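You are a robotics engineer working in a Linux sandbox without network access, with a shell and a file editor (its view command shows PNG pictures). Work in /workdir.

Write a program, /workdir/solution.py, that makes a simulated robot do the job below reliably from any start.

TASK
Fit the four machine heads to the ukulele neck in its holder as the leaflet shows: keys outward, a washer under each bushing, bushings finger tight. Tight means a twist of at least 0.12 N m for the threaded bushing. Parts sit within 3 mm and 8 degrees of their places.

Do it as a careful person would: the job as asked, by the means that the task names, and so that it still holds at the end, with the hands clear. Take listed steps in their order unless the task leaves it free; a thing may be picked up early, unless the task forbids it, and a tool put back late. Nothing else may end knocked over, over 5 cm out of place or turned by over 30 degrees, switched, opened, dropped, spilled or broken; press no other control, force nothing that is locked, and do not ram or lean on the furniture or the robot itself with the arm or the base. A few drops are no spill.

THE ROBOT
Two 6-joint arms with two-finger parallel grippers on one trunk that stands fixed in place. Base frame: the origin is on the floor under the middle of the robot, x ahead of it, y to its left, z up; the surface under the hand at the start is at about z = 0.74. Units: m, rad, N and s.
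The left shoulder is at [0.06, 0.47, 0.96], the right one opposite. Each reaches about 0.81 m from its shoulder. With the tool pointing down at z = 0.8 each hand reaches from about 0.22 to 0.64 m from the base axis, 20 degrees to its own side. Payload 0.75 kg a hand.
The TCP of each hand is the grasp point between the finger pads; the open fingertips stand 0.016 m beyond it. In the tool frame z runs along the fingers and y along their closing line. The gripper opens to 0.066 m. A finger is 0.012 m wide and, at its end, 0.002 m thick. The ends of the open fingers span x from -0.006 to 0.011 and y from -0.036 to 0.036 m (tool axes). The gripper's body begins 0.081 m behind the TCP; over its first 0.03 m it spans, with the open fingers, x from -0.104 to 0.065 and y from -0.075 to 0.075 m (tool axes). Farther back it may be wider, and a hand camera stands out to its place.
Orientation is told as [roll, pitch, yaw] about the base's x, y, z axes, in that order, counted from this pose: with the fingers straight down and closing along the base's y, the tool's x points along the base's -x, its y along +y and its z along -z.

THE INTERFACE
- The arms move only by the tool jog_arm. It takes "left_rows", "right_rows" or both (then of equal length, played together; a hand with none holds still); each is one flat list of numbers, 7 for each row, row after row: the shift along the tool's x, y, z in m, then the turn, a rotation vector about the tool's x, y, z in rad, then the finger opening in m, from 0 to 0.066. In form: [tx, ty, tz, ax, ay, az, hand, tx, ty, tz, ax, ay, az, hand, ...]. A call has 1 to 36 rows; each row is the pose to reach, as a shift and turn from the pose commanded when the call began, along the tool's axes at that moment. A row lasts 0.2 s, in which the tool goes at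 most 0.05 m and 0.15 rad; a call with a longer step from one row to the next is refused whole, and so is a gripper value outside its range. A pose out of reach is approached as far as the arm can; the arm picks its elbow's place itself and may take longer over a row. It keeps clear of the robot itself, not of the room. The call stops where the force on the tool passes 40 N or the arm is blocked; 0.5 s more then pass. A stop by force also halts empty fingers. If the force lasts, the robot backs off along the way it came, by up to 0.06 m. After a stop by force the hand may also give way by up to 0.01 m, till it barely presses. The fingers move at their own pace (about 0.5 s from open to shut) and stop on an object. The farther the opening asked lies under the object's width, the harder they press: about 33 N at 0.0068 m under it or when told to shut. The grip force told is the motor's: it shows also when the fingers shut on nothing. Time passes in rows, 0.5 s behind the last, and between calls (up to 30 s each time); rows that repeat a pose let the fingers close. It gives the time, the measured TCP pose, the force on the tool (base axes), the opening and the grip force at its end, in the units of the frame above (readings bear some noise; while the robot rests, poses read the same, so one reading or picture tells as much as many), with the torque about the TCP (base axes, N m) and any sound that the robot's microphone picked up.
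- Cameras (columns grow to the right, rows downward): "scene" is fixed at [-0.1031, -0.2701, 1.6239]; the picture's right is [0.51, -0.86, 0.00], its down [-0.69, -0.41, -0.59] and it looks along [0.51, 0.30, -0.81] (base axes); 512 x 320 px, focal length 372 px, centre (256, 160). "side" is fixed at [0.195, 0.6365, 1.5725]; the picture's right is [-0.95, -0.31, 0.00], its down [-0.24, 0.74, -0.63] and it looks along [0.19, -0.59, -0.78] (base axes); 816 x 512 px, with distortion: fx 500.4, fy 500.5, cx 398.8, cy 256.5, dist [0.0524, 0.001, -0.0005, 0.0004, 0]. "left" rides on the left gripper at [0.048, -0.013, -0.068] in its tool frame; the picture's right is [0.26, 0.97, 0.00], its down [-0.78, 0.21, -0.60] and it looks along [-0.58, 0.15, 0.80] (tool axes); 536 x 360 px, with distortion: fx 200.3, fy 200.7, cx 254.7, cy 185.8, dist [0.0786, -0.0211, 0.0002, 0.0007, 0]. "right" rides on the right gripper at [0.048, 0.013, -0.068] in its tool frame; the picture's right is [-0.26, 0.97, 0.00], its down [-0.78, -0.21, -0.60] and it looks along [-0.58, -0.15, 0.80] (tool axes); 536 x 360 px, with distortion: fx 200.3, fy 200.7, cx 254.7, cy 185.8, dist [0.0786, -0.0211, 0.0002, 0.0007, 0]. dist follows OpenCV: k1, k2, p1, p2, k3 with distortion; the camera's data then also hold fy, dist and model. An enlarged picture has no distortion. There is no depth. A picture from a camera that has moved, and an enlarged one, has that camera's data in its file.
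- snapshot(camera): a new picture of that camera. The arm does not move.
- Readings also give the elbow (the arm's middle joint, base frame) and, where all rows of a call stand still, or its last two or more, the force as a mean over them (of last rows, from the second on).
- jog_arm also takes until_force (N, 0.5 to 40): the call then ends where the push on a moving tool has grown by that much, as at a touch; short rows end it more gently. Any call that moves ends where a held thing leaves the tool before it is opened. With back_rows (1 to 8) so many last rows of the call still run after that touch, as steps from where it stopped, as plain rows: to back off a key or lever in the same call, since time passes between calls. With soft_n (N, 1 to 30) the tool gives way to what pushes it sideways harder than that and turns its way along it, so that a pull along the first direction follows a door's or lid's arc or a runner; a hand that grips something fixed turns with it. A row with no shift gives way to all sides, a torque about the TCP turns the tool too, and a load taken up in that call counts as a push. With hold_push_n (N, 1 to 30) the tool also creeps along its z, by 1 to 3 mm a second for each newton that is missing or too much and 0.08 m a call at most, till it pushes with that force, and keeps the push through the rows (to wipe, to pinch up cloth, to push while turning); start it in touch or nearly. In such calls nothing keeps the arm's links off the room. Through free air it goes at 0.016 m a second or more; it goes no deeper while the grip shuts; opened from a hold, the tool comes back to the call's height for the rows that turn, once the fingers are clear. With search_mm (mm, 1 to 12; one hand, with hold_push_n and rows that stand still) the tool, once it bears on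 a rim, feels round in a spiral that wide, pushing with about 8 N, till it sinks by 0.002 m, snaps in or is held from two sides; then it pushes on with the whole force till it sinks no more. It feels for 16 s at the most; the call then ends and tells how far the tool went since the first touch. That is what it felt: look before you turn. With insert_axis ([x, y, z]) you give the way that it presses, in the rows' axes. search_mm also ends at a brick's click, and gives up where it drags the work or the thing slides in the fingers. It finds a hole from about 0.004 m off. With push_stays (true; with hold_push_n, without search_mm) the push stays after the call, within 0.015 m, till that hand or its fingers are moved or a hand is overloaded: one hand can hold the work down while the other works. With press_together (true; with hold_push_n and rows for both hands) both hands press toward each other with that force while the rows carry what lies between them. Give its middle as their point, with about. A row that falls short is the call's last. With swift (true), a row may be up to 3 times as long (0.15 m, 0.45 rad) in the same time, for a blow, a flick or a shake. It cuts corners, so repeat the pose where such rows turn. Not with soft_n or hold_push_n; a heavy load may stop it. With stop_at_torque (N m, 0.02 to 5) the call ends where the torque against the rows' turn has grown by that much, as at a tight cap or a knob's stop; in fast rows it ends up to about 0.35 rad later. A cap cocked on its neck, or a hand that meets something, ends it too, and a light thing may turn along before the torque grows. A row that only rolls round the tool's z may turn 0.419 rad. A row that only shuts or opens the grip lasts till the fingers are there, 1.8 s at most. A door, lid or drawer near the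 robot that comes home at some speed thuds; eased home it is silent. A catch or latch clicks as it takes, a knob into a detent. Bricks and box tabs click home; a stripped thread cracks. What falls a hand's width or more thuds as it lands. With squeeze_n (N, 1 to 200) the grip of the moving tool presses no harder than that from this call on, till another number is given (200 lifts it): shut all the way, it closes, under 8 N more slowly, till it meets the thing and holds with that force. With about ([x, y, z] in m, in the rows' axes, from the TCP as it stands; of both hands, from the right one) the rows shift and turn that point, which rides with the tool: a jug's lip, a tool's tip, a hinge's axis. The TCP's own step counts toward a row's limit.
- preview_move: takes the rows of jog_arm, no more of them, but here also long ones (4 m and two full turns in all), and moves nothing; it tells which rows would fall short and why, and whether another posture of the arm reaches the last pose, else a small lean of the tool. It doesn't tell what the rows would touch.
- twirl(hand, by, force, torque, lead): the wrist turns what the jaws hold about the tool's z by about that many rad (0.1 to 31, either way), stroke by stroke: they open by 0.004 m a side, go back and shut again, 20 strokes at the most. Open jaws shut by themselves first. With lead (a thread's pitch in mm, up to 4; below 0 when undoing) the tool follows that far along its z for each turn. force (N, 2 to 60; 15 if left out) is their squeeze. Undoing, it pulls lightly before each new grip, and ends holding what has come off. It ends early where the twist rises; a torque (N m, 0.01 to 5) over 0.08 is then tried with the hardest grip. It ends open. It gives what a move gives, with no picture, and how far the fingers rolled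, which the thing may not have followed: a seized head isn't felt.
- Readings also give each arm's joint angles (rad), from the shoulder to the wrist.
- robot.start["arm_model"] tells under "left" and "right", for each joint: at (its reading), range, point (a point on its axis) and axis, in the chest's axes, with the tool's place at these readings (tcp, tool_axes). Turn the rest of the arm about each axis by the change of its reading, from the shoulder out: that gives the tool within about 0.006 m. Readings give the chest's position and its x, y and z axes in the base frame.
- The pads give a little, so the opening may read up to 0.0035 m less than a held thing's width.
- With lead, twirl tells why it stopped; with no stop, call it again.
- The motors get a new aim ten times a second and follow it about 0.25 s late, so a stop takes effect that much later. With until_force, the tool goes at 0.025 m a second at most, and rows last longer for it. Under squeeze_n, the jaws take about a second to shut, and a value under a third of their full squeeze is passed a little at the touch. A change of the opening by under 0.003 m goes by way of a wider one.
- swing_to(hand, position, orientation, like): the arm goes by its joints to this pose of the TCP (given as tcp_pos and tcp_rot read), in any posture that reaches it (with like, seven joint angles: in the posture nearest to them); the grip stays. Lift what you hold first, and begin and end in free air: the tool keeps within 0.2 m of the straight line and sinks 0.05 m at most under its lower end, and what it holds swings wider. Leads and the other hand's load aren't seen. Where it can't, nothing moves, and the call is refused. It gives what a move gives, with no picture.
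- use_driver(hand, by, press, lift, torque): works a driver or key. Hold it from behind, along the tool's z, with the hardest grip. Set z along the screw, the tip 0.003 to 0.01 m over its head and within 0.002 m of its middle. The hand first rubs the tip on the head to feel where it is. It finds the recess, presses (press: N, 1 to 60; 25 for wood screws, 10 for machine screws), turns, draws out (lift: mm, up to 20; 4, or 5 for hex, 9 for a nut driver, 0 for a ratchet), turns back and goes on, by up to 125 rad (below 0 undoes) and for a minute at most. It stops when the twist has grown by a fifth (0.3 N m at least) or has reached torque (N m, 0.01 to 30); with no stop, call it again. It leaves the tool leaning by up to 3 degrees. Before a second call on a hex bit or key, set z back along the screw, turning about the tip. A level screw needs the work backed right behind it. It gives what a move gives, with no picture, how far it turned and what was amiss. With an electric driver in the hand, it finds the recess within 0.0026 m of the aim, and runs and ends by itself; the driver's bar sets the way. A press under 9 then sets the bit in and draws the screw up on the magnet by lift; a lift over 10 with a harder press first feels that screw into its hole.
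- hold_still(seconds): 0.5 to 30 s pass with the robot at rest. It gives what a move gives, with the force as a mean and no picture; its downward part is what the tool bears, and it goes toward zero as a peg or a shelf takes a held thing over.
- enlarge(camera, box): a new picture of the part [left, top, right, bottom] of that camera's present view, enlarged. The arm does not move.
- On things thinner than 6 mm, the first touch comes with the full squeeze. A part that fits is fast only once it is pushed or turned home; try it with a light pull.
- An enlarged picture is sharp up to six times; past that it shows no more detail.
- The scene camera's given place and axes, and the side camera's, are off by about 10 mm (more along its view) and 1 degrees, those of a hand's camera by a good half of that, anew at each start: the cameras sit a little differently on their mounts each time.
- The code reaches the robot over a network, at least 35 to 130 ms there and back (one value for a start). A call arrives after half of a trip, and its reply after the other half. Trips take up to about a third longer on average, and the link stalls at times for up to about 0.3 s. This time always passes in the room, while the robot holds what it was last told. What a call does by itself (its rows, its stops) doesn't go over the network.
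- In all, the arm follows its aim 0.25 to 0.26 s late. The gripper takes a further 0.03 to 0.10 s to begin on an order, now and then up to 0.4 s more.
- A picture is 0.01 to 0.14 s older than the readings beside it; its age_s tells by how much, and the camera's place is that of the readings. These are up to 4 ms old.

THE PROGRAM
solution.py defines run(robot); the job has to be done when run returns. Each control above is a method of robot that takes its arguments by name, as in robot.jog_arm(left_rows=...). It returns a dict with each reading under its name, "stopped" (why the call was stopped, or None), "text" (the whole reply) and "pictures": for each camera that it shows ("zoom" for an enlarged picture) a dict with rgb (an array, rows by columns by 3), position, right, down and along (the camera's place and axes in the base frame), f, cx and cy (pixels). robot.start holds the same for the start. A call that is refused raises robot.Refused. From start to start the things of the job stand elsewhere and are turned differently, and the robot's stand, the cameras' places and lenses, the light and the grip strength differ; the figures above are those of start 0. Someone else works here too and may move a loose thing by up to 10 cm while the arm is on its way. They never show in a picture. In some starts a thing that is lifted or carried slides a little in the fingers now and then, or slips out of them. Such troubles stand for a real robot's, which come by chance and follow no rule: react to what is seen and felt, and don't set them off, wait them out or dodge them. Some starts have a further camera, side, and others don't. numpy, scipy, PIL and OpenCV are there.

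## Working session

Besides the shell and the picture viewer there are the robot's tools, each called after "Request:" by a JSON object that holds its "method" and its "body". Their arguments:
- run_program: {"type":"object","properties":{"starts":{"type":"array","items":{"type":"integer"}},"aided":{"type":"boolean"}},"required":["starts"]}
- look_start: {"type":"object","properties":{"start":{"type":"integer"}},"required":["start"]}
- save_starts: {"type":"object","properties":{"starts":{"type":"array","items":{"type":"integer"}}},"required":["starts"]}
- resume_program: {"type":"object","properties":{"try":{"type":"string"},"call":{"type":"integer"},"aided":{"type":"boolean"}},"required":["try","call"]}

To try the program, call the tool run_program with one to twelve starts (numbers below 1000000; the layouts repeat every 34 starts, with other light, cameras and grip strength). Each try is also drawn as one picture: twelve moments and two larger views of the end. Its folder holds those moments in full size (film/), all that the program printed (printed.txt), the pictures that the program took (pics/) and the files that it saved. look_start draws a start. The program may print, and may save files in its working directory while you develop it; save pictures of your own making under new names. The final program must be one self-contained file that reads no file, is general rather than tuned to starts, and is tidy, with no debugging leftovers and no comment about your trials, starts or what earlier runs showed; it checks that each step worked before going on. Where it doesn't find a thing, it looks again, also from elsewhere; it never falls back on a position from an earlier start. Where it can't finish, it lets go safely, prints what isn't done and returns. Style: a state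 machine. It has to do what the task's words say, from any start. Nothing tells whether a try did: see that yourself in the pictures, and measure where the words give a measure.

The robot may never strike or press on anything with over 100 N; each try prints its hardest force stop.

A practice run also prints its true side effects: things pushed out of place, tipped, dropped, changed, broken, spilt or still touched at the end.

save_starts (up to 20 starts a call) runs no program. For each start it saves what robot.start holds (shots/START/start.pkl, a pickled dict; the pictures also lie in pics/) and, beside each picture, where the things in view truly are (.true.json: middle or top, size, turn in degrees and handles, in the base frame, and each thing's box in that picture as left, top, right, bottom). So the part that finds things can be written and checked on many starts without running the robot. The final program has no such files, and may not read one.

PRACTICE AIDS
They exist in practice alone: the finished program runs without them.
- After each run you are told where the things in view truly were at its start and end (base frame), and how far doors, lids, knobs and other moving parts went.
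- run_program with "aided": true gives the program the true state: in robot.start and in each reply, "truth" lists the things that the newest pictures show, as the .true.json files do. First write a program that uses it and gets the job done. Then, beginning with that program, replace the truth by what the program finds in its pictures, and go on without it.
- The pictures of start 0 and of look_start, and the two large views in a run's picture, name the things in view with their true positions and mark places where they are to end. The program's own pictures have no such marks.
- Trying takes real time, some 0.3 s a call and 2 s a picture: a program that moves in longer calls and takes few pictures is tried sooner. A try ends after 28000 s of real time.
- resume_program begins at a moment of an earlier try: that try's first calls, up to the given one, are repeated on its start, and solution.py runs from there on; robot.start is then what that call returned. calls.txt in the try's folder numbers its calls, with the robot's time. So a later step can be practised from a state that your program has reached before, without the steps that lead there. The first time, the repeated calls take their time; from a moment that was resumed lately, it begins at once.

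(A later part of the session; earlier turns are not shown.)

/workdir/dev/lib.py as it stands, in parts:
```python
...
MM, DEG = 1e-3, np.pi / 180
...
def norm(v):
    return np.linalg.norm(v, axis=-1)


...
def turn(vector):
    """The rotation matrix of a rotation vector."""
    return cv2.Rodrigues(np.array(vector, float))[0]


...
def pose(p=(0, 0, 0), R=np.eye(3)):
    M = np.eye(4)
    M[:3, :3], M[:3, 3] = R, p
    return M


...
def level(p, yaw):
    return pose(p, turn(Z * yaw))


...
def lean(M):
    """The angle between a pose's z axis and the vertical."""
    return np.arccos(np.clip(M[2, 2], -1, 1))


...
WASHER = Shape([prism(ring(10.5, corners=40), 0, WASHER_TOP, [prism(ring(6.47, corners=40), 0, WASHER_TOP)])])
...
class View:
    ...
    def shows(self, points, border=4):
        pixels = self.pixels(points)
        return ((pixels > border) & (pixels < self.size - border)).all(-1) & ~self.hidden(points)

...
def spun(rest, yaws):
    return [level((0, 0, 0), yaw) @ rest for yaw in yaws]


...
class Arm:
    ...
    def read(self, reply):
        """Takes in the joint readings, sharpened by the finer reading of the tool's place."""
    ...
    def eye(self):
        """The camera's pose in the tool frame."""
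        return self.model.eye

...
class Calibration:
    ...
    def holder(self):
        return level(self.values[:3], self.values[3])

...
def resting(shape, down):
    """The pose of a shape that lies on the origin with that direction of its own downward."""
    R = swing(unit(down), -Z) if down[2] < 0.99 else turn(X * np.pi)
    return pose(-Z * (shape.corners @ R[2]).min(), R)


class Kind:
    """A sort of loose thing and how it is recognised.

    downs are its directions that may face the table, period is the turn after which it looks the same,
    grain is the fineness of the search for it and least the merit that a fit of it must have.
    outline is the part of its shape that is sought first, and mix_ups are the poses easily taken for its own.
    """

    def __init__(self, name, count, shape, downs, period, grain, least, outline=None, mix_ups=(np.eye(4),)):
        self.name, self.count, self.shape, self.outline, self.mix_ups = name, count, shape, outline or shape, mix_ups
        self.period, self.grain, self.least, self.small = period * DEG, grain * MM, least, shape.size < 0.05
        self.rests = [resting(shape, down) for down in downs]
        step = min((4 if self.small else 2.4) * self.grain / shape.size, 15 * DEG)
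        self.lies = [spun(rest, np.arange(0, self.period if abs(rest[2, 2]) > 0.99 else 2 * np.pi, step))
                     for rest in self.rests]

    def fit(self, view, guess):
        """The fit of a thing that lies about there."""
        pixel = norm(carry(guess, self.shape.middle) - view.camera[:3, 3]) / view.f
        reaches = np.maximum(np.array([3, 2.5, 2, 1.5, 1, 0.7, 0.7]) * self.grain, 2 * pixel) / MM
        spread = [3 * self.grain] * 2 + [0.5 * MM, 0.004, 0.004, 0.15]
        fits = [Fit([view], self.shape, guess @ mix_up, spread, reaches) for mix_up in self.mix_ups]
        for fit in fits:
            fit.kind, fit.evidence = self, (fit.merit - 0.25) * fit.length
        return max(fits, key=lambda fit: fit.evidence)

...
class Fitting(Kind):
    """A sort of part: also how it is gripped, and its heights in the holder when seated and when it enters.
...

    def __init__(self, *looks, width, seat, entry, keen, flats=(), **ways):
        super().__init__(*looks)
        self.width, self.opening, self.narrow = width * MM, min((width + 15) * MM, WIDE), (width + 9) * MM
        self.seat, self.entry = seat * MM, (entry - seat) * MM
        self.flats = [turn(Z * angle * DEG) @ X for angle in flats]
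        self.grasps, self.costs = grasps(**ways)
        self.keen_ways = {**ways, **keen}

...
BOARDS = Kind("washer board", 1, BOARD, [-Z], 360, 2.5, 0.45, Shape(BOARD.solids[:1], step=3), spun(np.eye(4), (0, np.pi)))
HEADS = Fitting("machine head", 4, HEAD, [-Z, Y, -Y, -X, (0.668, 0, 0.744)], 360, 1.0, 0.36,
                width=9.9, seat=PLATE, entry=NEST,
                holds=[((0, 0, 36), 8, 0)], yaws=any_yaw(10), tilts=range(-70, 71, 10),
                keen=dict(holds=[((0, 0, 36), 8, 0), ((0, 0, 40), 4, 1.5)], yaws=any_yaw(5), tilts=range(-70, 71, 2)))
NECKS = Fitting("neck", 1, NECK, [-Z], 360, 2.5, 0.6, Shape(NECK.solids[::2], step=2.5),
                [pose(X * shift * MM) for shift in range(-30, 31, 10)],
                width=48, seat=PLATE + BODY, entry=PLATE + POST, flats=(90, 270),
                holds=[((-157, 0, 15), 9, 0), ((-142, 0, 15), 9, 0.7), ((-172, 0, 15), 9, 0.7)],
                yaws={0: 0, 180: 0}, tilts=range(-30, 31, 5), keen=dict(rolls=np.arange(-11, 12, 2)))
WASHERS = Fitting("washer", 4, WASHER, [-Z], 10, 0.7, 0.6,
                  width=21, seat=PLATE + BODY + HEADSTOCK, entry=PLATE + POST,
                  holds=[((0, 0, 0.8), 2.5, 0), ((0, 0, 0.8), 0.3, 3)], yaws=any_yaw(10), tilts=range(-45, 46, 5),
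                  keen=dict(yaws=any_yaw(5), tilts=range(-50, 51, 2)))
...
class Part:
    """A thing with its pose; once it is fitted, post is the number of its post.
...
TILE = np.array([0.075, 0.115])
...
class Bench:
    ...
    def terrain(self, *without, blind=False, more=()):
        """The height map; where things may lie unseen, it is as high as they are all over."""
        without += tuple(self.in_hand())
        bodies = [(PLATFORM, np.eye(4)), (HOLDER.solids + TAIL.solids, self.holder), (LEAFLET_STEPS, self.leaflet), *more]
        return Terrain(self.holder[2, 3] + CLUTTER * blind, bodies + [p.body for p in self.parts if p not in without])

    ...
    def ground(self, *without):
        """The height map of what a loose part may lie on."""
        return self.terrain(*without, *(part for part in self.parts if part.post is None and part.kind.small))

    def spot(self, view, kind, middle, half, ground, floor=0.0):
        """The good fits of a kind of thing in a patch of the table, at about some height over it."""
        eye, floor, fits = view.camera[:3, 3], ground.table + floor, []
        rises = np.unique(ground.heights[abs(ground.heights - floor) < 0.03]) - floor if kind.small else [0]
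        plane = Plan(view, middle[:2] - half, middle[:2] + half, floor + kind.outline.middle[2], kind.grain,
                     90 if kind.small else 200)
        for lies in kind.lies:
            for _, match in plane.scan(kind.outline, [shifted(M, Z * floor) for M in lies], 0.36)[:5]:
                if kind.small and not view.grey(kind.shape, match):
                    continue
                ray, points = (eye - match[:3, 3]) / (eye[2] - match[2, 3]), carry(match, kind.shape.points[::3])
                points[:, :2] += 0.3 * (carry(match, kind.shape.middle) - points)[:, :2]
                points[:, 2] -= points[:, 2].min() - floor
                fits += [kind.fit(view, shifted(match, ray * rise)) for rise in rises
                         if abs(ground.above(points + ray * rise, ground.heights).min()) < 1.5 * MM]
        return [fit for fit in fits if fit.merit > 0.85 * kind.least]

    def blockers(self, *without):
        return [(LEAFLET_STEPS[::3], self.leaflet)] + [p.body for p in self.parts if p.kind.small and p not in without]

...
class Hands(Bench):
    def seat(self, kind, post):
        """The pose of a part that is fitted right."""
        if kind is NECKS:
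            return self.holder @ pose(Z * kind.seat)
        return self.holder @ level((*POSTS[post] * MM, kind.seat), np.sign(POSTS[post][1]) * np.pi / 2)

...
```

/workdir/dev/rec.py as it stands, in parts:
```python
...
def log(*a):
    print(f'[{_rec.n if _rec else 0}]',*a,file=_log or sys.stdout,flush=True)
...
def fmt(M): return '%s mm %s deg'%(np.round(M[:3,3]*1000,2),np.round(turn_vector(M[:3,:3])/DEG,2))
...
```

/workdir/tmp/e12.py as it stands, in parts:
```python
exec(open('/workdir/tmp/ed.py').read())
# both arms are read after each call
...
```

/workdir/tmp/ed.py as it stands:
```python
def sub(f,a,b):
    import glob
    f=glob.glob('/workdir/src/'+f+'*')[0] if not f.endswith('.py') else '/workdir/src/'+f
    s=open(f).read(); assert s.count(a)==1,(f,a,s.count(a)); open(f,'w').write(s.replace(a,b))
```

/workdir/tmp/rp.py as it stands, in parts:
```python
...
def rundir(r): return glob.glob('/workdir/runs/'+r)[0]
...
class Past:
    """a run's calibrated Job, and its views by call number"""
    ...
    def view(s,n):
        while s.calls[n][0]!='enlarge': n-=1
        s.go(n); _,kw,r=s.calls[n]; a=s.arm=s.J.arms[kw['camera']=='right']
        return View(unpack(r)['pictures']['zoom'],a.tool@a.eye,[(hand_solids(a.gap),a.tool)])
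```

```bash
cd /workdir; cat build.py; ls dev; cat dev/rec*.py dev/head*.py 2>/dev/null | head -150; cat tmp/rp.py; cat src/p5_bench.py | sed -n 1,75p
```

```text
"""build.py [final | dev | tail.py]: joins src/p*.py; dev and a tail add the recorder; final strips the #dev lines"""
import glob, sys
body=''.join(open(f).read().rstrip('\n')+'\n\n\n' for f in sorted(glob.glob('/workdir/src/p*.py'))).rstrip('\n')+'\n'
open('/workdir/dev/lib.py','w').write(body)
if len(sys.argv)>1:
    if sys.argv[1]=='final':
        body=''.join(l for l in body.splitlines(True) if not l.rstrip().endswith('#dev'))
    else:
        tail='' if sys.argv[1]=='dev' else open(sys.argv[1]).read()
        body='import os\nos.environ["OMP_NUM_THREADS"]=os.environ["OPENBLAS_NUM_THREADS"]="1"\n'+body+'\n\n'+open('/workdir/dev/rec.py').read()+'\n\n'+tail+'\n\nrun=recorded(run)\n'
    open('/workdir/solution.py','w').write(body)
    import runpy; runpy.run_path('/workdir/solution.py')
__pycache__
dv.py
e1.py
e10.py
e11.py
e12.py
e13.py
e2.py
e3.py
e4.py
e5.py
e6.py
e7.py
e8.py
e9.py
ex.py
ex2.py
exlib.py
fake.py
lib.py
rec.py
util.py
v0.py
import pickle, time, traceback, sys
np.set_printoptions(suppress=True,linewidth=200,precision=2)
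cv2.setNumThreads(1)
_log=None; _rec=None
def log(*a):
    print(f'[{_rec.n if _rec else 0}]',*a,file=_log or sys.stdout,flush=True)
def keep(name,data):
    with open(name+'.pkl','ab') as f: pickle.dump(data,f)
def loadall(name):
    out=[]
    with open(name,'rb') as f:
        while 1:
            try: out.append(pickle.load(f))
            except EOFError: return out
def _pack(r):
    r=dict(r); r['pictures']={k:{**p,'rgb':cv2.imencode('.png',np.ascontiguousarray(p['rgb']),[16,1])[1]} for k,p in r.get('pictures',{}).items()}; return r
def unpack(r):
    r=dict(r); r['pictures']={k:{**p,'rgb':cv2.imdecode(p['rgb'],1)} for k,p in r.get('pictures',{}).items()}; return r
class Recorder:
    def __init__(s,robot):
        s.robot=robot; s.start=robot.start; s.Refused=robot.Refused; s.n=0; s.time=0; s.last=robot.start; keep('rec',('start',{},_pack(robot.start)))
    def __getattr__(s,name):
        def call(**kw):
            try: r=getattr(s.robot,name)(**kw)
            except s.Refused as e:
                log('REFUSED',name,e); keep('rec',(name,kw,None)); raise
            s.n+=1; keep('rec',(name,kw,_pack(r))); s.last=r; s.time=r.get('time',s.time)
            for w in re.findall(r'[^.\n]*(?:thud|crack|click|heard|sound)[^.\n]*',r.get('text','')): log('SOUND',w)
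            if r.get('stopped'): log('stopped:',r['stopped'])
            return r
        return call
class Replay:
    class Refused(Exception): pass
    class End(BaseException): pass
    def __init__(s,path,end=10**9):
        global _rec
        s.L=loadall(path+'/rec.pkl'); s.start=unpack(s.L[0][2]); s.n=0; s.k=0; s.time=0; s.end=end; _rec=s
    def __getattr__(s,name):
        def call(**kw):
            s.k+=1
            if s.k>=len(s.L) or s.n>=s.end: raise s.End()
            n,k,r=s.L[s.k]
            if n!=name: print('diverged',n,name); raise s.End()
            if r is None: raise s.Refused()
            s.n+=1; s.last=r; return unpack(r)
        return call
def recorded(f):
    def go(robot):
        global _log,_rec
        _log=open('log.txt','w'); _rec=Recorder(robot); t=time.time()
        try: f(_rec)
        except Exception as e: print('EXC',repr(e)); traceback.print_exc(file=_log)
        log('end; real',round(time.time()-t),'cpu',round(time.process_time()))
    return go
def fmt(M): return '%s mm %s deg'%(np.round(M[:3,3]*1000,2),np.round(turn_vector(M[:3,:3])/DEG,2))
def snap(name,v,*pairs):
    im=v.rgb[...,::-1].copy()
    for (shape,M),col in zip(pairs,itertools.cycle(((0,255,0),(0,0,255),(255,200,0),(255,0,255)))):
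        P=carry(M,shape.points[shape.seen(carry(inverse(M),v.camera[:3,3]))]); P=P[v.shows(P)]
        for u in v.pixels(P): cv2.circle(im,(int(u[0]*16),int(u[1]*16)),10,col,-1,cv2.LINE_AA,4)
    cv2.imwrite('v%03d_%s.jpg'%(_rec.n,name),im)
def shot(arm,tag,pts=None,**more):
    v=arm.look(pts); keep('views',dict(tag=tag,side=arm.side,pic=dict(rgb=cv2.imencode('.png',v.rgb)[1],f=v.f,cx=v.centre[0]+.5,cy=v.centre[1]+.5),camera=v.camera,tool=arm.tool,gap=arm.gap,q=arm.q,n=_rec.n,**more)); return v
"""exec this after setting RUN; gives replay(end) -> Job"""
import os,sys
os.environ["OMP_NUM_THREADS"]=os.environ["OPENBLAS_NUM_THREADS"]="1"
exec(compile(open('/workdir/dev/lib.py').read(),'/workdir/dev/lib.py','exec')); exec(open('/workdir/dev/rec.py').read())
import glob
def rundir(r): return glob.glob('/workdir/runs/'+r)[0]
os.makedirs('/workdir/tmp/rp',exist_ok=True); os.chdir('/workdir/tmp/rp')
class Past:
    """a run's calibrated Job, and its views by call number"""
    def __init__(s,run):
        global _log
        s.R=Replay(rundir(run)); s.J=Job(s.R); s.calls=[None]+[c for c in s.R.L[1:] if c[2] is not None]
        f=rundir(run)+'/cal.pkl'
        if os.path.exists(f):
            models,s.J.holder,s.J.leaflet=pickle.load(open(f,'rb'))
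            for a,m in zip(s.J.arms,models): a.model=Model(a.chain,a.mount,m)
        else:
            keep=_log; _log=open('/dev/null','w'); old=Calibration.model; last={}
            def model(self,k,values): last['c']=self; return old(self,k,values)
            Calibration.model=model; s.J.calibrate(); Calibration.model=old; _log=keep; c=last['c']
            pickle.dump(([c.values[o] for o in c.own],s.J.holder,s.J.leaflet),open(f,'wb'))
    def go(s,n):
        for a in s.J.arms:
            for k in range(n,0,-1):
                if a.side+'_tcp_rot' in s.calls[k][2]: a.read(s.calls[k][2]); break
        s.R.n=n
    def view(s,n):
        while s.calls[n][0]!='enlarge': n-=1
        s.go(n); _,kw,r=s.calls[n]; a=s.arm=s.J.arms[kw['camera']=='right']
        return View(unpack(r)['pictures']['zoom'],a.tool@a.eye,[(hand_solids(a.gap),a.tool)])
# ---------------------------------------------------------------------------------------------
# The room that the hands move in
# ---------------------------------------------------------------------------------------------


def lattice(solid, step):
    """Points all over a four-sided solid."""
    def between(a, b):
        count = int(np.ceil(norm(b - a).max() / step)) + 1
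        return np.linspace(a, b, count)
    layers = between(solid.lower, solid.upper)
    return np.vstack([between(between(a, b), between(d, c)).reshape(-1, 3) for a, b, c, d in layers])


@functools.lru_cache(32)
def hand_points(gap):
    """The fingertips, finely, and the rest of the hand up to the wrist, coarsely."""
    fingers = hand_solids(gap)
    tips = np.vstack([lattice(solid, 5 * MM) for solid in fingers[::2]])
    rest = np.vstack([lattice(solid, 24 * MM) for solid in PALM + fingers[1::2]])
    return tips, rest[rest[:, 2] < -20 * MM]


class Terrain:
    """A height map of what stands on the table."""

    LOW, GRAIN, SIZE = np.array([-0.2, -0.8]), 2 * MM, (600, 800)

    def __init__(self, table, things):
        heights = np.full(self.SIZE, table, np.float32)
        blocks = sorted((carry(M, solid.corners) for solids, M in things for solid in solids),
                        key=lambda corners: corners[:, 2].max())
        for corners in blocks:
            squares = np.round((corners[:, :2] - self.LOW)[:, ::-1] / self.GRAIN * 16).astype(np.int32)
            cv2.fillConvexPoly(heights, cv2.convexHull(squares), max(table, float(corners[:, 2].max())), shift=4)
        self.table, self.heights = table, heights
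        self.fine, self.medium, self.coarse = (
            cv2.dilate(heights, cv2.getStructuringElement(cv2.MORPH_ELLIPSE, (n, n))) for n in (3, 7, 15))

    def above(self, points, heights):
        squares = np.round((points[..., :2] - self.LOW) / self.GRAIN).astype(int)
        squares = np.clip(squares, 0, np.array(self.SIZE) - 1)
        return points[..., 2] - heights[squares[..., 0], squares[..., 1]]

    def room(self, poses, points, heights=None):
        """For each pose, how far it may sink before one of its points meets something."""
        if len(poses) > 200:
            return np.concatenate([self.room(some, points, heights) for some in np.array_split(poses, len(poses) // 100)])
        placed = points @ np.swapaxes(poses[..., :3, :3], -1, -2) + poses[..., None, :3, 3]
        return self.above(placed, self.coarse if heights is None else heights).min(-1)

    def hand_room(self, tools, gap, heights=None):
        tips, rest = hand_points(round(gap, 3))
        return np.minimum(self.room(tools, tips, heights), self.room(tools, rest, heights) - 6 * MM)


def route(arm, goal, terrain, load=None, margin=12 * MM):
    """Tool poses that lead up, across and down to the goal, no higher than they need be."""
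    start, routes = arm.tool, []
    for back in (0.0, 0.08, 0.16):
        line = np.array([start, *arm.line(start, goal, 15 * MM)])
        steps = np.arange(len(line))
        line[:, 0, 3] -= back * np.sin(np.pi * steps / steps[-1])
        for _ in range(3):
            room = terrain.hand_room(line, arm.opening)
            if load is not None:
                room = np.minimum(room, terrain.room(line, load))
            needed = line[:, 2, 3] + np.maximum(margin - room, 0)
            slack = 8 * MM * np.maximum(abs(steps - steps[:, None]) - 2, 0)
            line[:, 2, 3] = np.maximum(line[:, 2, 3], (np.where(room < margin, needed, 0) - slack).max(1))
            line = np.array([arm.within_reach(M) for M in line])
        routes.append((line[:, 2, 3].max() + back / 2 + (not arm.reaches(line, -0.008).all()), line))
        if line[:, 2, 3].max() < max(start[2, 3], goal[2, 3]) + 0.08:
            break
    line = min(routes, key=lambda pair: pair[0])[1]
```

```bash
cd /workdir; cp -r src src_ctx12a; cat > tmp/e1.py <<'E'
exec(open('/workdir/tmp/ed.py').read())
sub('p6','''    downs are its directions that may face the table, period is the turn after which it looks the same,
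    grain is the fineness of the search for it and least the merit that a fit of it must have.
    outline is the part of its shape that is sought first, and mix_ups are the poses easily taken for its own.
    """

    def __init__(self, name, count, shape, downs, period, grain, least, outline=None, mix_ups=(np.eye(4),)):
        self.name, self.count, self.shape, self.outline, self.mix_ups = name, count, shape, outline or shape, mix_ups
        self.period, self.grain, self.least, self.small = period * DEG, grain * MM, least, shape.size < 0.05
        self.rests = [resting(shape, down) for down in downs]
        step = min((4 if self.small else 2.4) * self.grain / shape.size, 15 * DEG)
        self.lies = [spun(rest, np.arange(0, self.period if abs(rest[2, 2]) > 0.99 else 2 * np.pi, step))
                     for rest in self.rests]
''','''    downs are its directions that may face the table, and leans the angles at which it may also have come to rest.
    period is the turn after which it looks the same, grain is the fineness of the search for it and least
    the merit that a fit of it must have.
    outline is the part of its shape that is sought first, and mix_ups are the poses easily taken for its own.
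    """

    def __init__(self, name, count, shape, downs, period, grain, least, outline=None, mix_ups=(np.eye(4),), leans=()):
        self.name, self.count, self.shape, self.outline, self.mix_ups = name, count, shape, outline or shape, mix_ups
        self.period, self.grain, self.least, self.small = period * DEG, grain * MM, least, shape.size < 0.05
        self.rests = [resting(shape, down) for down in downs]
        self.lies = [self.turns(rest) for rest in self.rests]
        self.odd_lies = [self.turns(resting(shape, turn(X * angle * DEG) @ -Z)) for angle in leans]

    def turns(self, rest):
        step = min((4 if self.small else 2.4) * self.grain / self.shape.size, 15 * DEG)
        return spun(rest, np.arange(0, self.period if abs(rest[2, 2]) > 0.99 else 2 * np.pi, step))

    def lies_oddly(self, M):
        return bool(self.odd_lies) and lean(M) > 10 * DEG
''')
sub('p6','''        spread = [3 * self.grain] * 2 + [0.5 * MM, 0.004, 0.004, 0.15]
''','''        spread = [3 * self.grain] * 2 + [0.5 * MM] + [0.15 if self.lies_oddly(guess) else 0.004] * 2 + [0.15]
''')
sub('p6','''    def __init__(self, *looks, width, seat, entry, keen, flats=(), **ways):
        super().__init__(*looks)''','''    def __init__(self, *looks, width, seat, entry, keen, flats=(), leans=(), **ways):
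        super().__init__(*looks, leans=leans)''')
sub('p6','''WASHERS = Fitting("washer", 4, WASHER, [-Z], 10, 0.7, 0.6,
''','''WASHERS = Fitting("washer", 4, WASHER, [-Z], 10, 0.7, 0.6, leans=(30, 48, 66, 90),
''')
sub('p7','''    def spot(self, view, kind, middle, half, ground, floor=0.0):''','''    def spot(self, view, kind, middle, half, ground, floor=0.0, odd=False):''')
sub('p7','''        for lies in kind.lies:
''','''        for lies in kind.lies + kind.odd_lies * odd:
''')
E
python3 tmp/e1.py && python3 build.py; cat > tmp/t1.py <<'E'
exec(open('/workdir/tmp/rp.py').read())
P=Past('038_start23'); J=P.J
L=open(rundir('038_start23')+'/log.txt').read().splitlines()
tiles=[(int(m.group(1)),np.array([float(x) for x in m.group(2).split()])) for l in L if (m:=re.match(r'\[(\d+)\] tile \[(.*?)\]',l)) and 465<int(m.group(1))<1100]
B=Part(BOARDS,level((0.360,-0.206,J.holder[2,3]),0)); 
v=P.view(467); f=max(J.spot(v,BOARDS,B.pose[:3,3],np.array([.05,.05]),J.terrain()),key=lambda f:f.evidence); B.pose=f.pose; print(fmt(f.pose),f.merit)
J.parts=[B]
for k,kind in [(0,NECKS)]+[(k,HEADS) for k in range(4)]:
    p=Part(kind,J.seat(kind,k)); p.post=k; J.parts.append(p)
g=J.ground()
a,b=int(sys.argv[1]),int(sys.argv[2])
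for n,pt in tiles[a::b]:
    pt[2]=J.holder[2,3]
    v=P.view(n); v.blockers.append(J.blockers()[0]); t=time.time()
    fits=J.spot(v,WASHERS,pt,TILE+0.035,g,0.0,True)
    w=np.array([0.3165,-0.333,0.751])
    print(n,pt,'shown' if v.shows(w[None]).all() else '','%.1fs'%(time.time()-t),[(np.round(f.pose[:3,3]*1000).astype(int).tolist(),round(lean(f.pose)/DEG),round(float(f.merit),2),round(f.length*1000)) for f in sorted(fits,key=lambda f:-f.evidence)[:5]],flush=True)
E
nproc; for k in 0 1 2 3; do python3 tmp/t1.py $k 4 > tmp/t1_$k.txt 2>&1 & done; wait; cat tmp/t1_?.txt | sort -n | grep -v "s \[\]$" | cut -c1-260;  cat tmp/t1_?.txt | grep "shown"
```

```text
2
[ 360.56 -206.61  739.2 ] mm [ -0.13   0.09 -94.07] deg 0.8648553918145534
[ 360.56 -206.61  739.2 ] mm [ -0.13   0.09 -94.07] deg 0.8648553918145534
[ 360.56 -206.61  739.2 ] mm [ -0.13   0.09 -94.07] deg 0.8648553918145534
[ 360.56 -206.61  739.2 ] mm [ -0.13   0.09 -94.07] deg 0.8648553918145534
471 [ 0.47 -0.22  0.74]  2.3s [([520, -320, 750], 65, 0.66, 163), ([522, -317, 751], 103, 0.62, 162), ([522, -320, 745], 24, 0.57, 162), ([522, -318, 748], 56, 0.52, 163)]
475 [ 0.33 -0.28  0.74] shown 2.6s [([328, -244, 757], 45, 1.0, 163), ([328, -244, 757], 45, 1.0, 163), ([329, -244, 755], 42, 1.0, 163), ([330, -243, 749], 0, 1.0, 163), ([328, -244, 759], 47, 1.0, 163)]
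478 [ 0.23 -0.17  0.74] shown 2.4s [([330, -244, 749], 0, 0.82, 163), ([325, -242, 759], 79, 0.74, 163), ([329, -243, 755], 29, 0.65, 159), ([323, -241, 760], 89, 0.64, 161), ([323, -240, 757], 52, 0.59, 163)]
481 [0.29 0.04 0.74]  1.6s [([268, 23, 750], 51, 0.62, 163), ([266, 24, 745], 30, 0.6, 163), ([293, -104, 750], 67, 0.61, 162), ([266, 23, 748], 38, 0.59, 162), ([267, 23, 740], 0, 0.55, 162)]
491 [0.46 0.19 0.74]  1.9s [([540, 129, 768], 77, 0.83, 143), ([540, 129, 768], 77, 0.83, 143), ([540, 129, 768], 77, 0.83, 143), ([540, 129, 768], 77, 0.83, 143), ([540, 129, 768], 77, 0.66, 143)]
494 [ 0.43 -0.01  0.74]  1.8s [([463, -10, 768], 63, 0.62, 148)]
496 [0.47 0.1  0.74]  2.2s [([444, 43, 768], 86, 0.59, 154), ([444, 43, 768], 86, 0.59, 155), ([444, 43, 768], 86, 0.59, 155), ([444, 43, 768], 86, 0.58, 155), ([444, 43, 769], 86, 0.58, 155)]
510 [ 0.61 -0.33  0.74]  1.5s [([523, -320, 745], 34, 0.56, 145)]
512 [ 0.48 -0.38  0.74]  1.9s [([521, -319, 748], 39, 0.62, 163), ([522, -319, 745], 32, 0.56, 162), ([523, -317, 750], 69, 0.55, 163)]
514 [ 0.22 -0.35  0.74] shown 2.0s [([330, -244, 749], 0, 0.92, 145), ([326, -246, 759], 75, 0.93, 124), ([325, -247, 760], 77, 0.91, 124), ([327, -245, 757], 54, 0.83, 109), ([327, -245, 755], 31, 0.65, 129)]
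516 [ 0.36 -0.15  0.74]  2.0s [([330, -244, 749], 0, 1.0, 163), ([330, -244, 749], 0, 1.0, 163), ([328, -241, 759], 56, 0.91, 163), ([328, -241, 759], 56, 0.91, 162), ([329, -242, 757], 52, 0.9, 163)]
518 [ 0.2  -0.01  0.74]  2.1s [([267, 26, 745], 28, 0.62, 163), ([266, 27, 748], 51, 0.61, 162)]
522 [ 0.45 -0.12  0.74]  1.8s [([430, -136, 745], 28, 0.62, 163), ([430, -135, 748], 43, 0.59, 162)]
524 [ 0.31 -0.08  0.74]  1.6s [([294, -105, 745], 33, 0.61, 162), ([294, -104, 748], 42, 0.58, 162)]
526 [ 0.23 -0.2   0.74]  1.9s [([178, -161, 751], 95, 0.59, 157), ([294, -101, 748], 41, 0.53, 163), ([330, -243, 749], 0, 1.0, 54), ([326, -244, 755], 29, 0.82, 56), ([327, -243, 757], 46, 1.0, 41)]
528 [ 0.37 -0.35  0.74] shown 2.0s [([330, -244, 749], 0, 1.0, 163), ([330, -245, 755], 30, 0.95, 161), ([330, -245, 757], 35, 0.92, 163)]
530 [ 0.24 -0.4   0.74] shown 2.1s [([209, -329, 751], 89, 0.53, 146)]
532 [ 0.35 -0.24  0.74] shown 2.0s [([330, -243, 755], 20, 1.0, 161), ([330, -244, 749], 0, 1.0, 160), ([320, -331, 751], 90, 0.59, 159), ([320, -332, 745], 37, 0.55, 160), ([431, -134, 745], 26, 0.53, 163)]
534 [ 0.53 -0.36  0.74]  1.6s [([522, -319, 745], 33, 0.57, 162), ([522, -319, 748], 38, 0.54, 163)]
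536 [ 0.68 -0.36  0.74]  1.5s [([662, -372, 751], 85, 0.58, 107)]
540 [ 0.56 -0.22  0.74]  1.2s [([522, -324, 745], 27, 0.52, 160)]
549 [0.32 0.16 0.74]  0.9s [([267, 25, 748], 36, 0.67, 163), ([267, 24, 745], 29, 0.64, 163), ([266, 24, 745], 28, 0.63, 163), ([267, 22, 750], 58, 0.58, 157), ([265, 24, 748], 51, 0.55, 157)]
555 [0.21 0.07 0.74]  1.5s [([231, 4, 751], 90, 0.71, 143), ([232, 32, 751], 90, 0.6, 143), ([268, 25, 745], 33, 0.52, 163)]
557 [ 0.22 -0.05  0.74]  1.9s [([294, -102, 748], 43, 0.6, 163), ([295, -104, 750], 58, 0.6, 163), ([295, -103, 745], 38, 0.56, 162), ([209, -3, 751], 91, 0.52, 109)]
568 [0.34 0.37 0.74]  1.2s [([401, 462, 748], 40, 0.61, 162), ([401, 463, 745], 29, 0.56, 159)]
658 [ 0.47 -0.22  0.74]  1.7s [([520, -321, 750], 66, 0.61, 163), ([521, -321, 748], 61, 0.61, 163), ([520, -320, 751], 103, 0.54, 162)]
662 [ 0.33 -0.28  0.74] shown 2.0s [([316, -293, 760], 86, 0.57, 156)]
664 [ 0.23 -0.17  0.74] shown 1.8s [([298, -102, 750], 61, 0.56, 163), ([295, -103, 748], 46, 0.52, 162)]
667 [0.29 0.04 0.74]  1.5s [([209, 161, 751], 93, 0.73, 156), ([267, 25, 745], 28, 0.59, 163), ([266, 24, 748], 37, 0.59, 163), ([267, 23, 740], 0, 0.52, 161), ([296, -101, 750], 65, 0.51, 163)]
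671 [0.21 0.17 0.74]  1.4s [([195, 47, 751], 84, 0.58, 163)]
673 [0.37 0.24 0.74]  0.7s [([459, 315, 751], 100, 0.54, 163), ([458, 315, 751], 80, 0.51, 141)]
675 [0.24 0.31 0.74]  1.6s [([329, 464, 750], 67, 0.73, 96), ([329, 466, 748], 58, 0.59, 98), ([329, 468, 745], 34, 0.56, 105)]
680 [ 0.43 -0.01  0.74]  1.6s [([437, -134, 745], 22, 0.55, 163)]
685 [0.63 0.14 0.74]  1.5s [([685, 44, 748], 51, 0.56, 151)]
694 [ 0.61 -0.33  0.74]  1.4s [([519, -319, 745], 31, 0.7, 100), ([520, -319, 748], 35, 0.68, 101), ([521, -321, 740], 0, 0.62, 115)]
696 [ 0.48 -0.38  0.74]  1.7s [([521, -318, 745], 31, 0.59, 163), ([525, -317, 748], 48, 0.54, 163)]
698 [ 0.22 -0.35  0.74] shown 1.9s [([225, -334, 750], 69, 0.56, 143)]
700 [ 0.36 -0.15  0.74]  1.9s [([440, -132, 745], 28, 0.6, 163), ([436, -131, 748], 55, 0.56, 163), ([438, -134, 750], 64, 0.53, 163), ([435, -131, 750], 60, 0.53, 162), ([296, -100, 748], 39, 0.52, 163)]
702 [0.2  0.   0.74]  1.9s [([267, 26, 748], 49, 0.66, 163), ([268, 25, 745], 29, 0.65, 163), ([296, -103, 745], 28, 0.51, 162)]
705 [0.6  0.3  0.74]  1.3s [([689, 210, 750], 60, 0.59, 141)]
712 [ 0.45 -0.12  0.74]  1.8s [([441, -135, 745], 30, 0.58, 162), ([440, -134, 748], 44, 0.55, 163), ([438, -135, 750], 66, 0.52, 163)]
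714 [ 0.31 -0.22  0.74] shown 2.1s [([297, -100, 745], 27, 0.61, 162), ([295, -100, 748], 57, 0.54, 163)]
716 [ 0.22 -0.34  0.74] shown 1.7s [([185, -472, 751], 85, 0.57, 157)]
720 [ 0.57 -0.36  0.74]  1.6s [([521, -319, 745], 33, 0.53, 163), ([573, -386, 750], 61, 0.52, 160)]
731 [0.49 0.24 0.74]  2.2s [([542, 203, 769], 83, 0.81, 147), ([542, 203, 768], 83, 0.8, 148), ([542, 203, 768], 83, 0.8, 148), ([542, 203, 768], 83, 0.8, 148), ([542, 203, 768], 83, 0.8, 148)]
733 [0.35 0.14 0.74]  1.1s [([266, 23, 748], 50, 0.6, 162), ([267, 23, 745], 30, 0.52, 160)]
738 [0.24 0.02 0.74]  1.9s [([267, 26, 748], 50, 0.67, 163), ([268, 25, 745], 29, 0.64, 162), ([267, 23, 750], 66, 0.6, 163), ([272, 24, 745], 32, 0.58, 162), ([271, 24, 750], 58, 0.54, 163)]
741 [0.27 0.13 0.74]  1.5s [([268, 22, 751], 81, 0.54, 163)]
755 [0.39 0.37 0.74]  1.7s [([407, 457, 750], 58, 0.63, 163), ([409, 457, 748], 48, 0.62, 163), ([332, 460, 748], 37, 0.61, 162), ([410, 458, 745], 29, 0.56, 160), ([332, 460, 745], 26, 0.54, 160)]
757 [0.25 0.41 0.74]  1.4s [([336, 464, 750], 74, 0.65, 163), ([338, 461, 751], 81, 0.62, 163), ([338, 466, 748], 50, 0.55, 159)]
761 [0.73 0.18 0.74]  0.8s [([691, 277, 750], 58, 0.69, 145)]
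764 [ 0.45 -0.28  0.74]  1.9s [([523, -320, 745], 36, 0.57, 163), ([484, -384, 748], 55, 0.54, 163), ([519, -320, 750], 60, 0.53, 162), ([523, -321, 751], 89, 0.51, 161), ([520, -320, 748], 46, 0.51, 154)]
766 [ 0.3  -0.46  0.74]  2.2s [([401, -402, 748], 55, 0.55, 159), ([243, -382, 750], 75, 0.53, 153)]
768 [ 0.21 -0.17  0.74]  2.3s [([213, -136, 750], 72, 0.56, 155)]
790 [ 0.47 -0.22  0.74]  1.9s [([520, -320, 751], 101, 0.61, 162), ([520, -321, 750], 64, 0.59, 162)]
796 [ 0.23 -0.17  0.74] shown 1.9s [([295, -100, 750], 68, 0.63, 162), ([296, -102, 745], 28, 0.55, 162)]
799 [0.29 0.04 0.74]  1.5s [([212, 159, 751], 93, 0.73, 109), ([266, 24, 745], 24, 0.57, 162), ([267, 23, 748], 48, 0.56, 163), ([296, -101, 750], 63, 0.51, 163)]
813 [0.74 0.3  0.74]  0.8s [([694, 283, 750], 63, 0.6, 158)]
820 [ 0.2  -0.01  0.74]  1.9s [([267, 26, 748], 52, 0.58, 162), ([267, 25, 745], 28, 0.57, 163), ([291, -102, 750], 68, 0.55, 163), ([295, -105, 740], 0, 0.52, 163)]
822 [ 0.39 -0.1   0.74]  1.7s [([437, -133, 745], 28, 0.53, 163)]
824 [ 0.51 -0.1   0.74]  2.1s [([435, -135, 748], 46, 0.64, 163), ([435, -136, 745], 29, 0.63, 163), ([439, -101, 768], 86, 0.64, 150), ([439, -101, 768], 86, 0.64, 150), ([439, -101, 768], 86, 0.64, 150)]
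828 [ 0.53 -0.37  0.74]  1.6s [([521, -319, 748], 39, 0.58, 162), ([588, -385, 750], 60, 0.55, 163), ([569, -384, 750], 64, 0.55, 163)]
830 [ 0.44 -0.38  0.74]  1.9s [([523, -318, 745], 26, 0.57, 162), ([521, -318, 750], 68, 0.57, 163)]
836 [ 0.77 -0.37  0.74]  1.5s [([691, -385, 750], 71, 0.7, 151)]
840 [ 0.45 -0.12  0.74]  1.9s [([435, -135, 748], 42, 0.64, 162), ([434, -134, 745], 26, 0.62, 163), ([425, -149, 751], 86, 0.58, 163), ([438, -101, 768], 90, 0.56, 162), ([438, -101, 768], 90, 0.56, 162)]
842 [ 0.31 -0.22  0.74] shown 2.2s [([320, -330, 748], 51, 0.51, 162)]
844 [ 0.23 -0.34  0.74] shown 2.0s [([189, -273, 751], 82, 0.6, 163)]
848 [ 0.53 -0.36  0.74]  1.6s [([522, -318, 748], 39, 0.51, 163)]
860 [0.29 0.04 0.74]  1.5s [([267, 23, 748], 37, 0.62, 162), ([268, 23, 745], 34, 0.55, 162), ([267, 23, 740], 0, 0.54, 160), ([295, -106, 750], 64, 0.72, 87), ([297, -107, 748], 50, 0.72, 85)]
865 [0.36 0.33 0.74]  1.2s [([399, 463, 750], 56, 0.63, 163), ([399, 464, 748], 47, 0.6, 163)]
878 [ 0.31 -0.09  0.74]  1.7s [([294, -104, 745], 32, 0.6, 162), ([295, -104, 748], 40, 0.56, 162), ([294, -101, 745], 31, 0.54, 163)]
880 [ 0.21 -0.1   0.74]  1.7s [([296, -101, 745], 21, 0.58, 163), ([295, -102, 745], 26, 0.58, 163), ([294, -103, 748], 40, 0.56, 163), ([295, -104, 750], 56, 0.54, 162), ([298, -103, 748], 43, 0.54, 163)]
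889 [0.43 0.41 0.74]  2.3s [([397, 534, 748], 43, 0.56, 161), ([394, 536, 745], 29, 0.55, 158), ([329, 458, 748], 39, 0.7, 91), ([327, 460, 745], 33, 0.73, 86), ([327, 459, 750], 59, 0.76, 73)]
898 [ 0.56 -0.21  0.74]  1.2s [([521, -324, 745], 31, 0.54, 163)]
900 [ 0.42 -0.28  0.74]  2.0s [([436, -129, 748], 38, 0.51, 145)]
922 [ 0.47 -0.22  0.74]  1.9s [([520, -321, 750], 63, 0.65, 162), ([523, -324, 740], 0, 0.52, 162), ([520, -321, 748], 55, 0.52, 163)]
931 [0.29 0.04 0.74]  1.6s [([267, 23, 748], 48, 0.57, 163), ([211, 156, 751], 93, 0.73, 109), ([296, -102, 750], 66, 0.56, 163), ([266, 24, 745], 23, 0.56, 163), ([267, 23, 740], 0, 0.53, 161)]
935 [0.21 0.16 0.74]  1.5s [([186, 41, 751], 82, 0.67, 110)]
943 [0.59 0.28 0.74]  1.7s [([521, 369, 750], 70, 0.57, 163)]
950 [ 0.42 -0.04  0.74]  1.7s [([436, -136, 748], 55, 0.57, 162)]
952 [ 0.36 -0.14  0.74]  2.0s [([440, -132, 745], 28, 0.65, 162), ([440, -133, 748], 54, 0.57, 163), ([439, -133, 750], 58, 0.54, 162)]
954 [ 0.2  -0.01  0.74]  2.1s [([268, 26, 745], 27, 0.66, 163), ([267, 26, 748], 52, 0.62, 163)]
958 [ 0.5  -0.37  0.74]  2.1s [([521, -319, 748], 38, 0.57, 163)]
970 [ 0.31 -0.08  0.74]  1.9s [([295, -101, 748], 48, 0.57, 163), ([268, 27, 745], 24, 0.57, 163), ([296, -102, 745], 30, 0.55, 163), ([267, 27, 750], 68, 0.54, 163), ([266, 26, 748], 47, 0.53, 163)]
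972 [ 0.22 -0.2   0.74]  1.9s [([300, -101, 750], 70, 0.53, 162)]
976 [ 0.25 -0.41  0.74] shown 2.1s [([309, -295, 760], 91, 0.64, 107)]
979 [ 0.19 -0.35  0.74] shown 2.1s [([214, -418, 751], 91, 0.62, 142), ([196, -410, 750], 74, 0.59, 156), ([284, -393, 750], 70, 0.55, 158)]
981 [ 0.37 -0.24  0.74] shown 2.1s [([297, -94, 740], 0, 0.58, 101)]
983 [ 0.57 -0.34  0.74]  1.6s [([522, -319, 745], 29, 0.55, 163)]
1006 [0.35 0.04 0.74]  1.2s [([267, 23, 748], 41, 0.66, 106), ([267, 24, 745], 33, 0.65, 101), ([268, 26, 748], 45, 0.55, 134), ([267, 25, 745], 23, 0.56, 111), ([296, -106, 745], 25, 0.56, 99)]
1012 [ 0.21 -0.01  0.74]  2.2s [([265, 27, 745], 28, 0.54, 163)]
1015 [0.25 0.36 0.74]  1.7s [([338, 463, 751], 86, 0.63, 162), ([339, 464, 750], 79, 0.6, 162), ([340, 460, 751], 99, 0.56, 162), ([345, 465, 745], 31, 0.54, 163)]
1019 [0.41 0.35 0.74]  1.7s [([407, 458, 750], 55, 0.62, 162), ([406, 461, 748], 48, 0.6, 161), ([334, 458, 748], 35, 0.59, 150), ([335, 459, 745], 28, 0.56, 149)]
1025 [0.74 0.34 0.74]  1.0s [([700, 283, 750], 62, 0.58, 110)]
1028 [ 0.72 -0.42  0.74]  2.1s [([675, -414, 750], 69, 0.56, 141)]
1050 [ 0.47 -0.22  0.74]  1.9s [([520, -320, 750], 63, 0.62, 163), ([521, -321, 745], 23, 0.57, 163)]
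1056 [ 0.23 -0.17  0.74] shown 1.6s [([299, -102, 750], 69, 0.55, 163), ([297, -102, 745], 28, 0.51, 162)]
1059 [0.31 0.04 0.74]  1.6s [([293, -104, 750], 64, 0.61, 163), ([266, 23, 748], 45, 0.58, 162), ([294, -104, 748], 49, 0.56, 163)]
1066 [0.22 0.01 0.74]  1.7s [([267, 26, 748], 49, 0.65, 163), ([268, 25, 745], 31, 0.65, 162), ([267, 23, 750], 66, 0.53, 162)]
1092 [ 0.61 -0.33  0.74]  1.2s [([520, -318, 745], 29, 0.73, 92), ([521, -321, 748], 39, 0.56, 100)]
1096 [ 0.22 -0.35  0.74] shown 0.9s [([192, -501, 751], 97, 0.52, 163)]
714 [ 0.31 -0.22  0.74] shown 2.1s [([297, -100, 745], 27, 0.61, 162), ([295, -100, 748], 57, 0.54, 163)]
794 [ 0.33 -0.28  0.74] shown 1.9s []
846 [ 0.38 -0.39  0.74] shown 2.0s []
926 [ 0.33 -0.28  0.74] shown 2.1s []
981 [ 0.37 -0.24  0.74] shown 2.1s [([297, -94, 740], 0, 0.58, 101)]
528 [ 0.37 -0.35  0.74] shown 2.0s [([330, -244, 749], 0, 1.0, 163), ([330, -245, 755], 30, 0.95, 161), ([330, -245, 757], 35, 0.92, 163)]
698 [ 0.22 -0.35  0.74] shown 1.9s [([225, -334, 750], 69, 0.56, 143)]
716 [ 0.22 -0.34  0.74] shown 1.7s [([185, -472, 751], 85, 0.57, 157)]
796 [ 0.23 -0.17  0.74] shown 1.9s [([295, -100, 750], 68, 0.63, 162), ([296, -102, 745], 28, 0.55, 162)]
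832 [ 0.22 -0.35  0.74] shown 1.8s []
928 [ 0.23 -0.17  0.74] shown 1.9s []
956 [ 0.22 -0.35  0.74] shown 2.0s []
974 [ 0.39 -0.35  0.74] shown 2.0s []
475 [ 0.33 -0.28  0.74] shown 2.6s [([328, -244, 757], 45, 1.0, 163), ([328, -244, 757], 45, 1.0, 163), ([329, -244, 755], 42, 1.0, 163), ([330, -243, 749], 0, 1.0, 163), ([328, -244, 759], 47, 1.0, 163)]
514 [ 0.22 -0.35  0.74] shown 2.0s [([330, -244, 749], 0, 0.92, 145), ([326, -246, 759], 75, 0.93, 124), ([325, -247, 760], 77, 0.91, 124), ([327, -245, 757], 54, 0.83, 109), ([327, -245, 755], 31, 0.65, 129)]
530 [ 0.24 -0.4   0.74] shown 2.1s [([209, -329, 751], 89, 0.53, 146)]
662 [ 0.33 -0.28  0.74] shown 2.0s [([316, -293, 760], 86, 0.57, 156)]
718 [ 0.4  -0.39  0.74] shown 2.2s []
842 [ 0.31 -0.22  0.74] shown 2.2s [([320, -330, 748], 51, 0.51, 162)]
976 [ 0.25 -0.41  0.74] shown 2.1s [([309, -295, 760], 91, 0.64, 107)]
1054 [ 0.33 -0.28  0.74] shown 2.2s []
478 [ 0.23 -0.17  0.74] shown 2.4s [([330, -244, 749], 0, 0.82, 163), ([325, -242, 759], 79, 0.74, 163), ([329, -243, 755], 29, 0.65, 159), ([323, -241, 760], 89, 0.64, 161), ([323, -240, 757], 52, 0.59, 163)]
532 [ 0.35 -0.24  0.74] shown 2.0s [([330, -243, 755], 20, 1.0, 161), ([330, -244, 749], 0, 1.0, 160), ([320, -331, 751], 90, 0.59, 159), ([320, -332, 745], 37, 0.55, 160), ([431, -134, 745], 26, 0.53, 163)]
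664 [ 0.23 -0.17  0.74] shown 1.8s [([298, -102, 750], 61, 0.56, 163), ([295, -103, 748], 46, 0.52, 162)]
844 [ 0.23 -0.34  0.74] shown 2.0s [([189, -273, 751], 82, 0.6, 163)]
979 [ 0.19 -0.35  0.74] shown 2.1s [([214, -418, 751], 91, 0.62, 142), ([196, -410, 750], 74, 0.59, 156), ([284, -393, 750], 70, 0.55, 158)]
1056 [ 0.23 -0.17  0.74] shown 1.6s [([299, -102, 750], 69, 0.55, 163), ([297, -102, 745], 28, 0.51, 162)]
1096 [ 0.22 -0.35  0.74] shown 0.9s [([192, -501, 751], 97, 0.52, 163)]
```

```bash
cd /workdir; rm -r src; cp -r src_ctx12a src; python3 build.py; grep -h "\] gap " runs/0[23]*/log.txt | awk '{print $3}' | awk '$1<0.006' | sort | uniq -c; echo; grep -c "no washer was found" runs/0[23]*/log.txt | grep -v ":0"; echo; grep "PLAN washer" runs/0[23]*/log.txt | grep -E "from \[ *[-0-9.]+ +[-0-9.]+ +7(4|5[01])[0-9]*\.[0-9]* *\]" | cut -c1-170; echo; for f in runs/03*/log.txt; do python3 - $f <<'E'
import re,sys,numpy as np
L=open(sys.argv[1]).read()
P=[np.array([int(x) for x in m.split(',')]) for m in re.findall(r"\('washer board', \[(.*?)\]",L)]
if len(P)>1 and max(np.linalg.norm(p-P[0]) for p in P)>12: print(sys.argv[1],[p.tolist() for p in P][:5])
E
done; grep -h SETBACK runs/03[5-8]*/log.txt | sed 's/^\[[0-9]*\] //; s/row [0-9]*/row/' | cut -c1-90 | sort | uniq -c | sort -rn
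```

```text
      3 0.0
      1 0.001

runs/038_start23/log.txt:13

runs/038_start23/log.txt:[576] PLAN washer right post None cost 13.4 from [ 330.21 -243.4   750.36] lean 0 tilt 5 to [ 340.46 -137.49  757.18] lean 0
runs/038_start30/log.txt:[550] PLAN washer right post None cost 12.4 from [316.29 -81.28 749.51] lean 0 tilt 5 to [314.58 -52.65 754.87] lean 0

runs/034_start84/log.txt [[347, -245, 749], [365, -257, 748]]
runs/038_start23/log.txt [[342, -263, 749], [361, -207, 748], [366, -206, 749], [367, -206, 748], [365, -206, 749]]
     13 SETBACK no washer was found
      7 SETBACK no machine head can be taken to its place
      6 SETBACK the washer doesn't lie as it seemed to
      6 SETBACK the machine head's place isn't seen
      6 SETBACK the machine head is no longer there
      6 SETBACK the bushing is no longer there
      5 SETBACK stopped in row (left hand): the held thing left the tool; the commanded pose is no
      5 SETBACK no bushing was found
      4 SETBACK the washer has turned in the fingers
      4 SETBACK the washer board wasn't found
      3 SETBACK stopped in row (right hand): the held thing left the tool; the commanded pose is n
      2 SETBACK the washer's place isn't seen
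      2 SETBACK the neck isn't seen over the holder
      2 SETBACK the neck catches on the posts
      2 SETBACK the machine head isn't seen in the fingers
      2 SETBACK the fingers missed the washer
      2 SETBACK the bushing has turned in the fingers
      2 SETBACK the bushing doesn't lie as it seemed to
      1 SETBACK the washer isn't seen in the fingers
      1 SETBACK the washer doesn't sit right
      1 SETBACK the neck wasn't found
      1 SETBACK the neck has left the fingers
      1 SETBACK the neck doesn't sit right
      1 SETBACK the neck doesn't lie as it seemed to
      1 SETBACK the machine head doesn't go in
      1 SETBACK the left arm fell short
      1 SETBACK the bushing doesn't go down
      1 SETBACK something holds the left hand back
      1 SETBACK no bushing can be taken to its place
```

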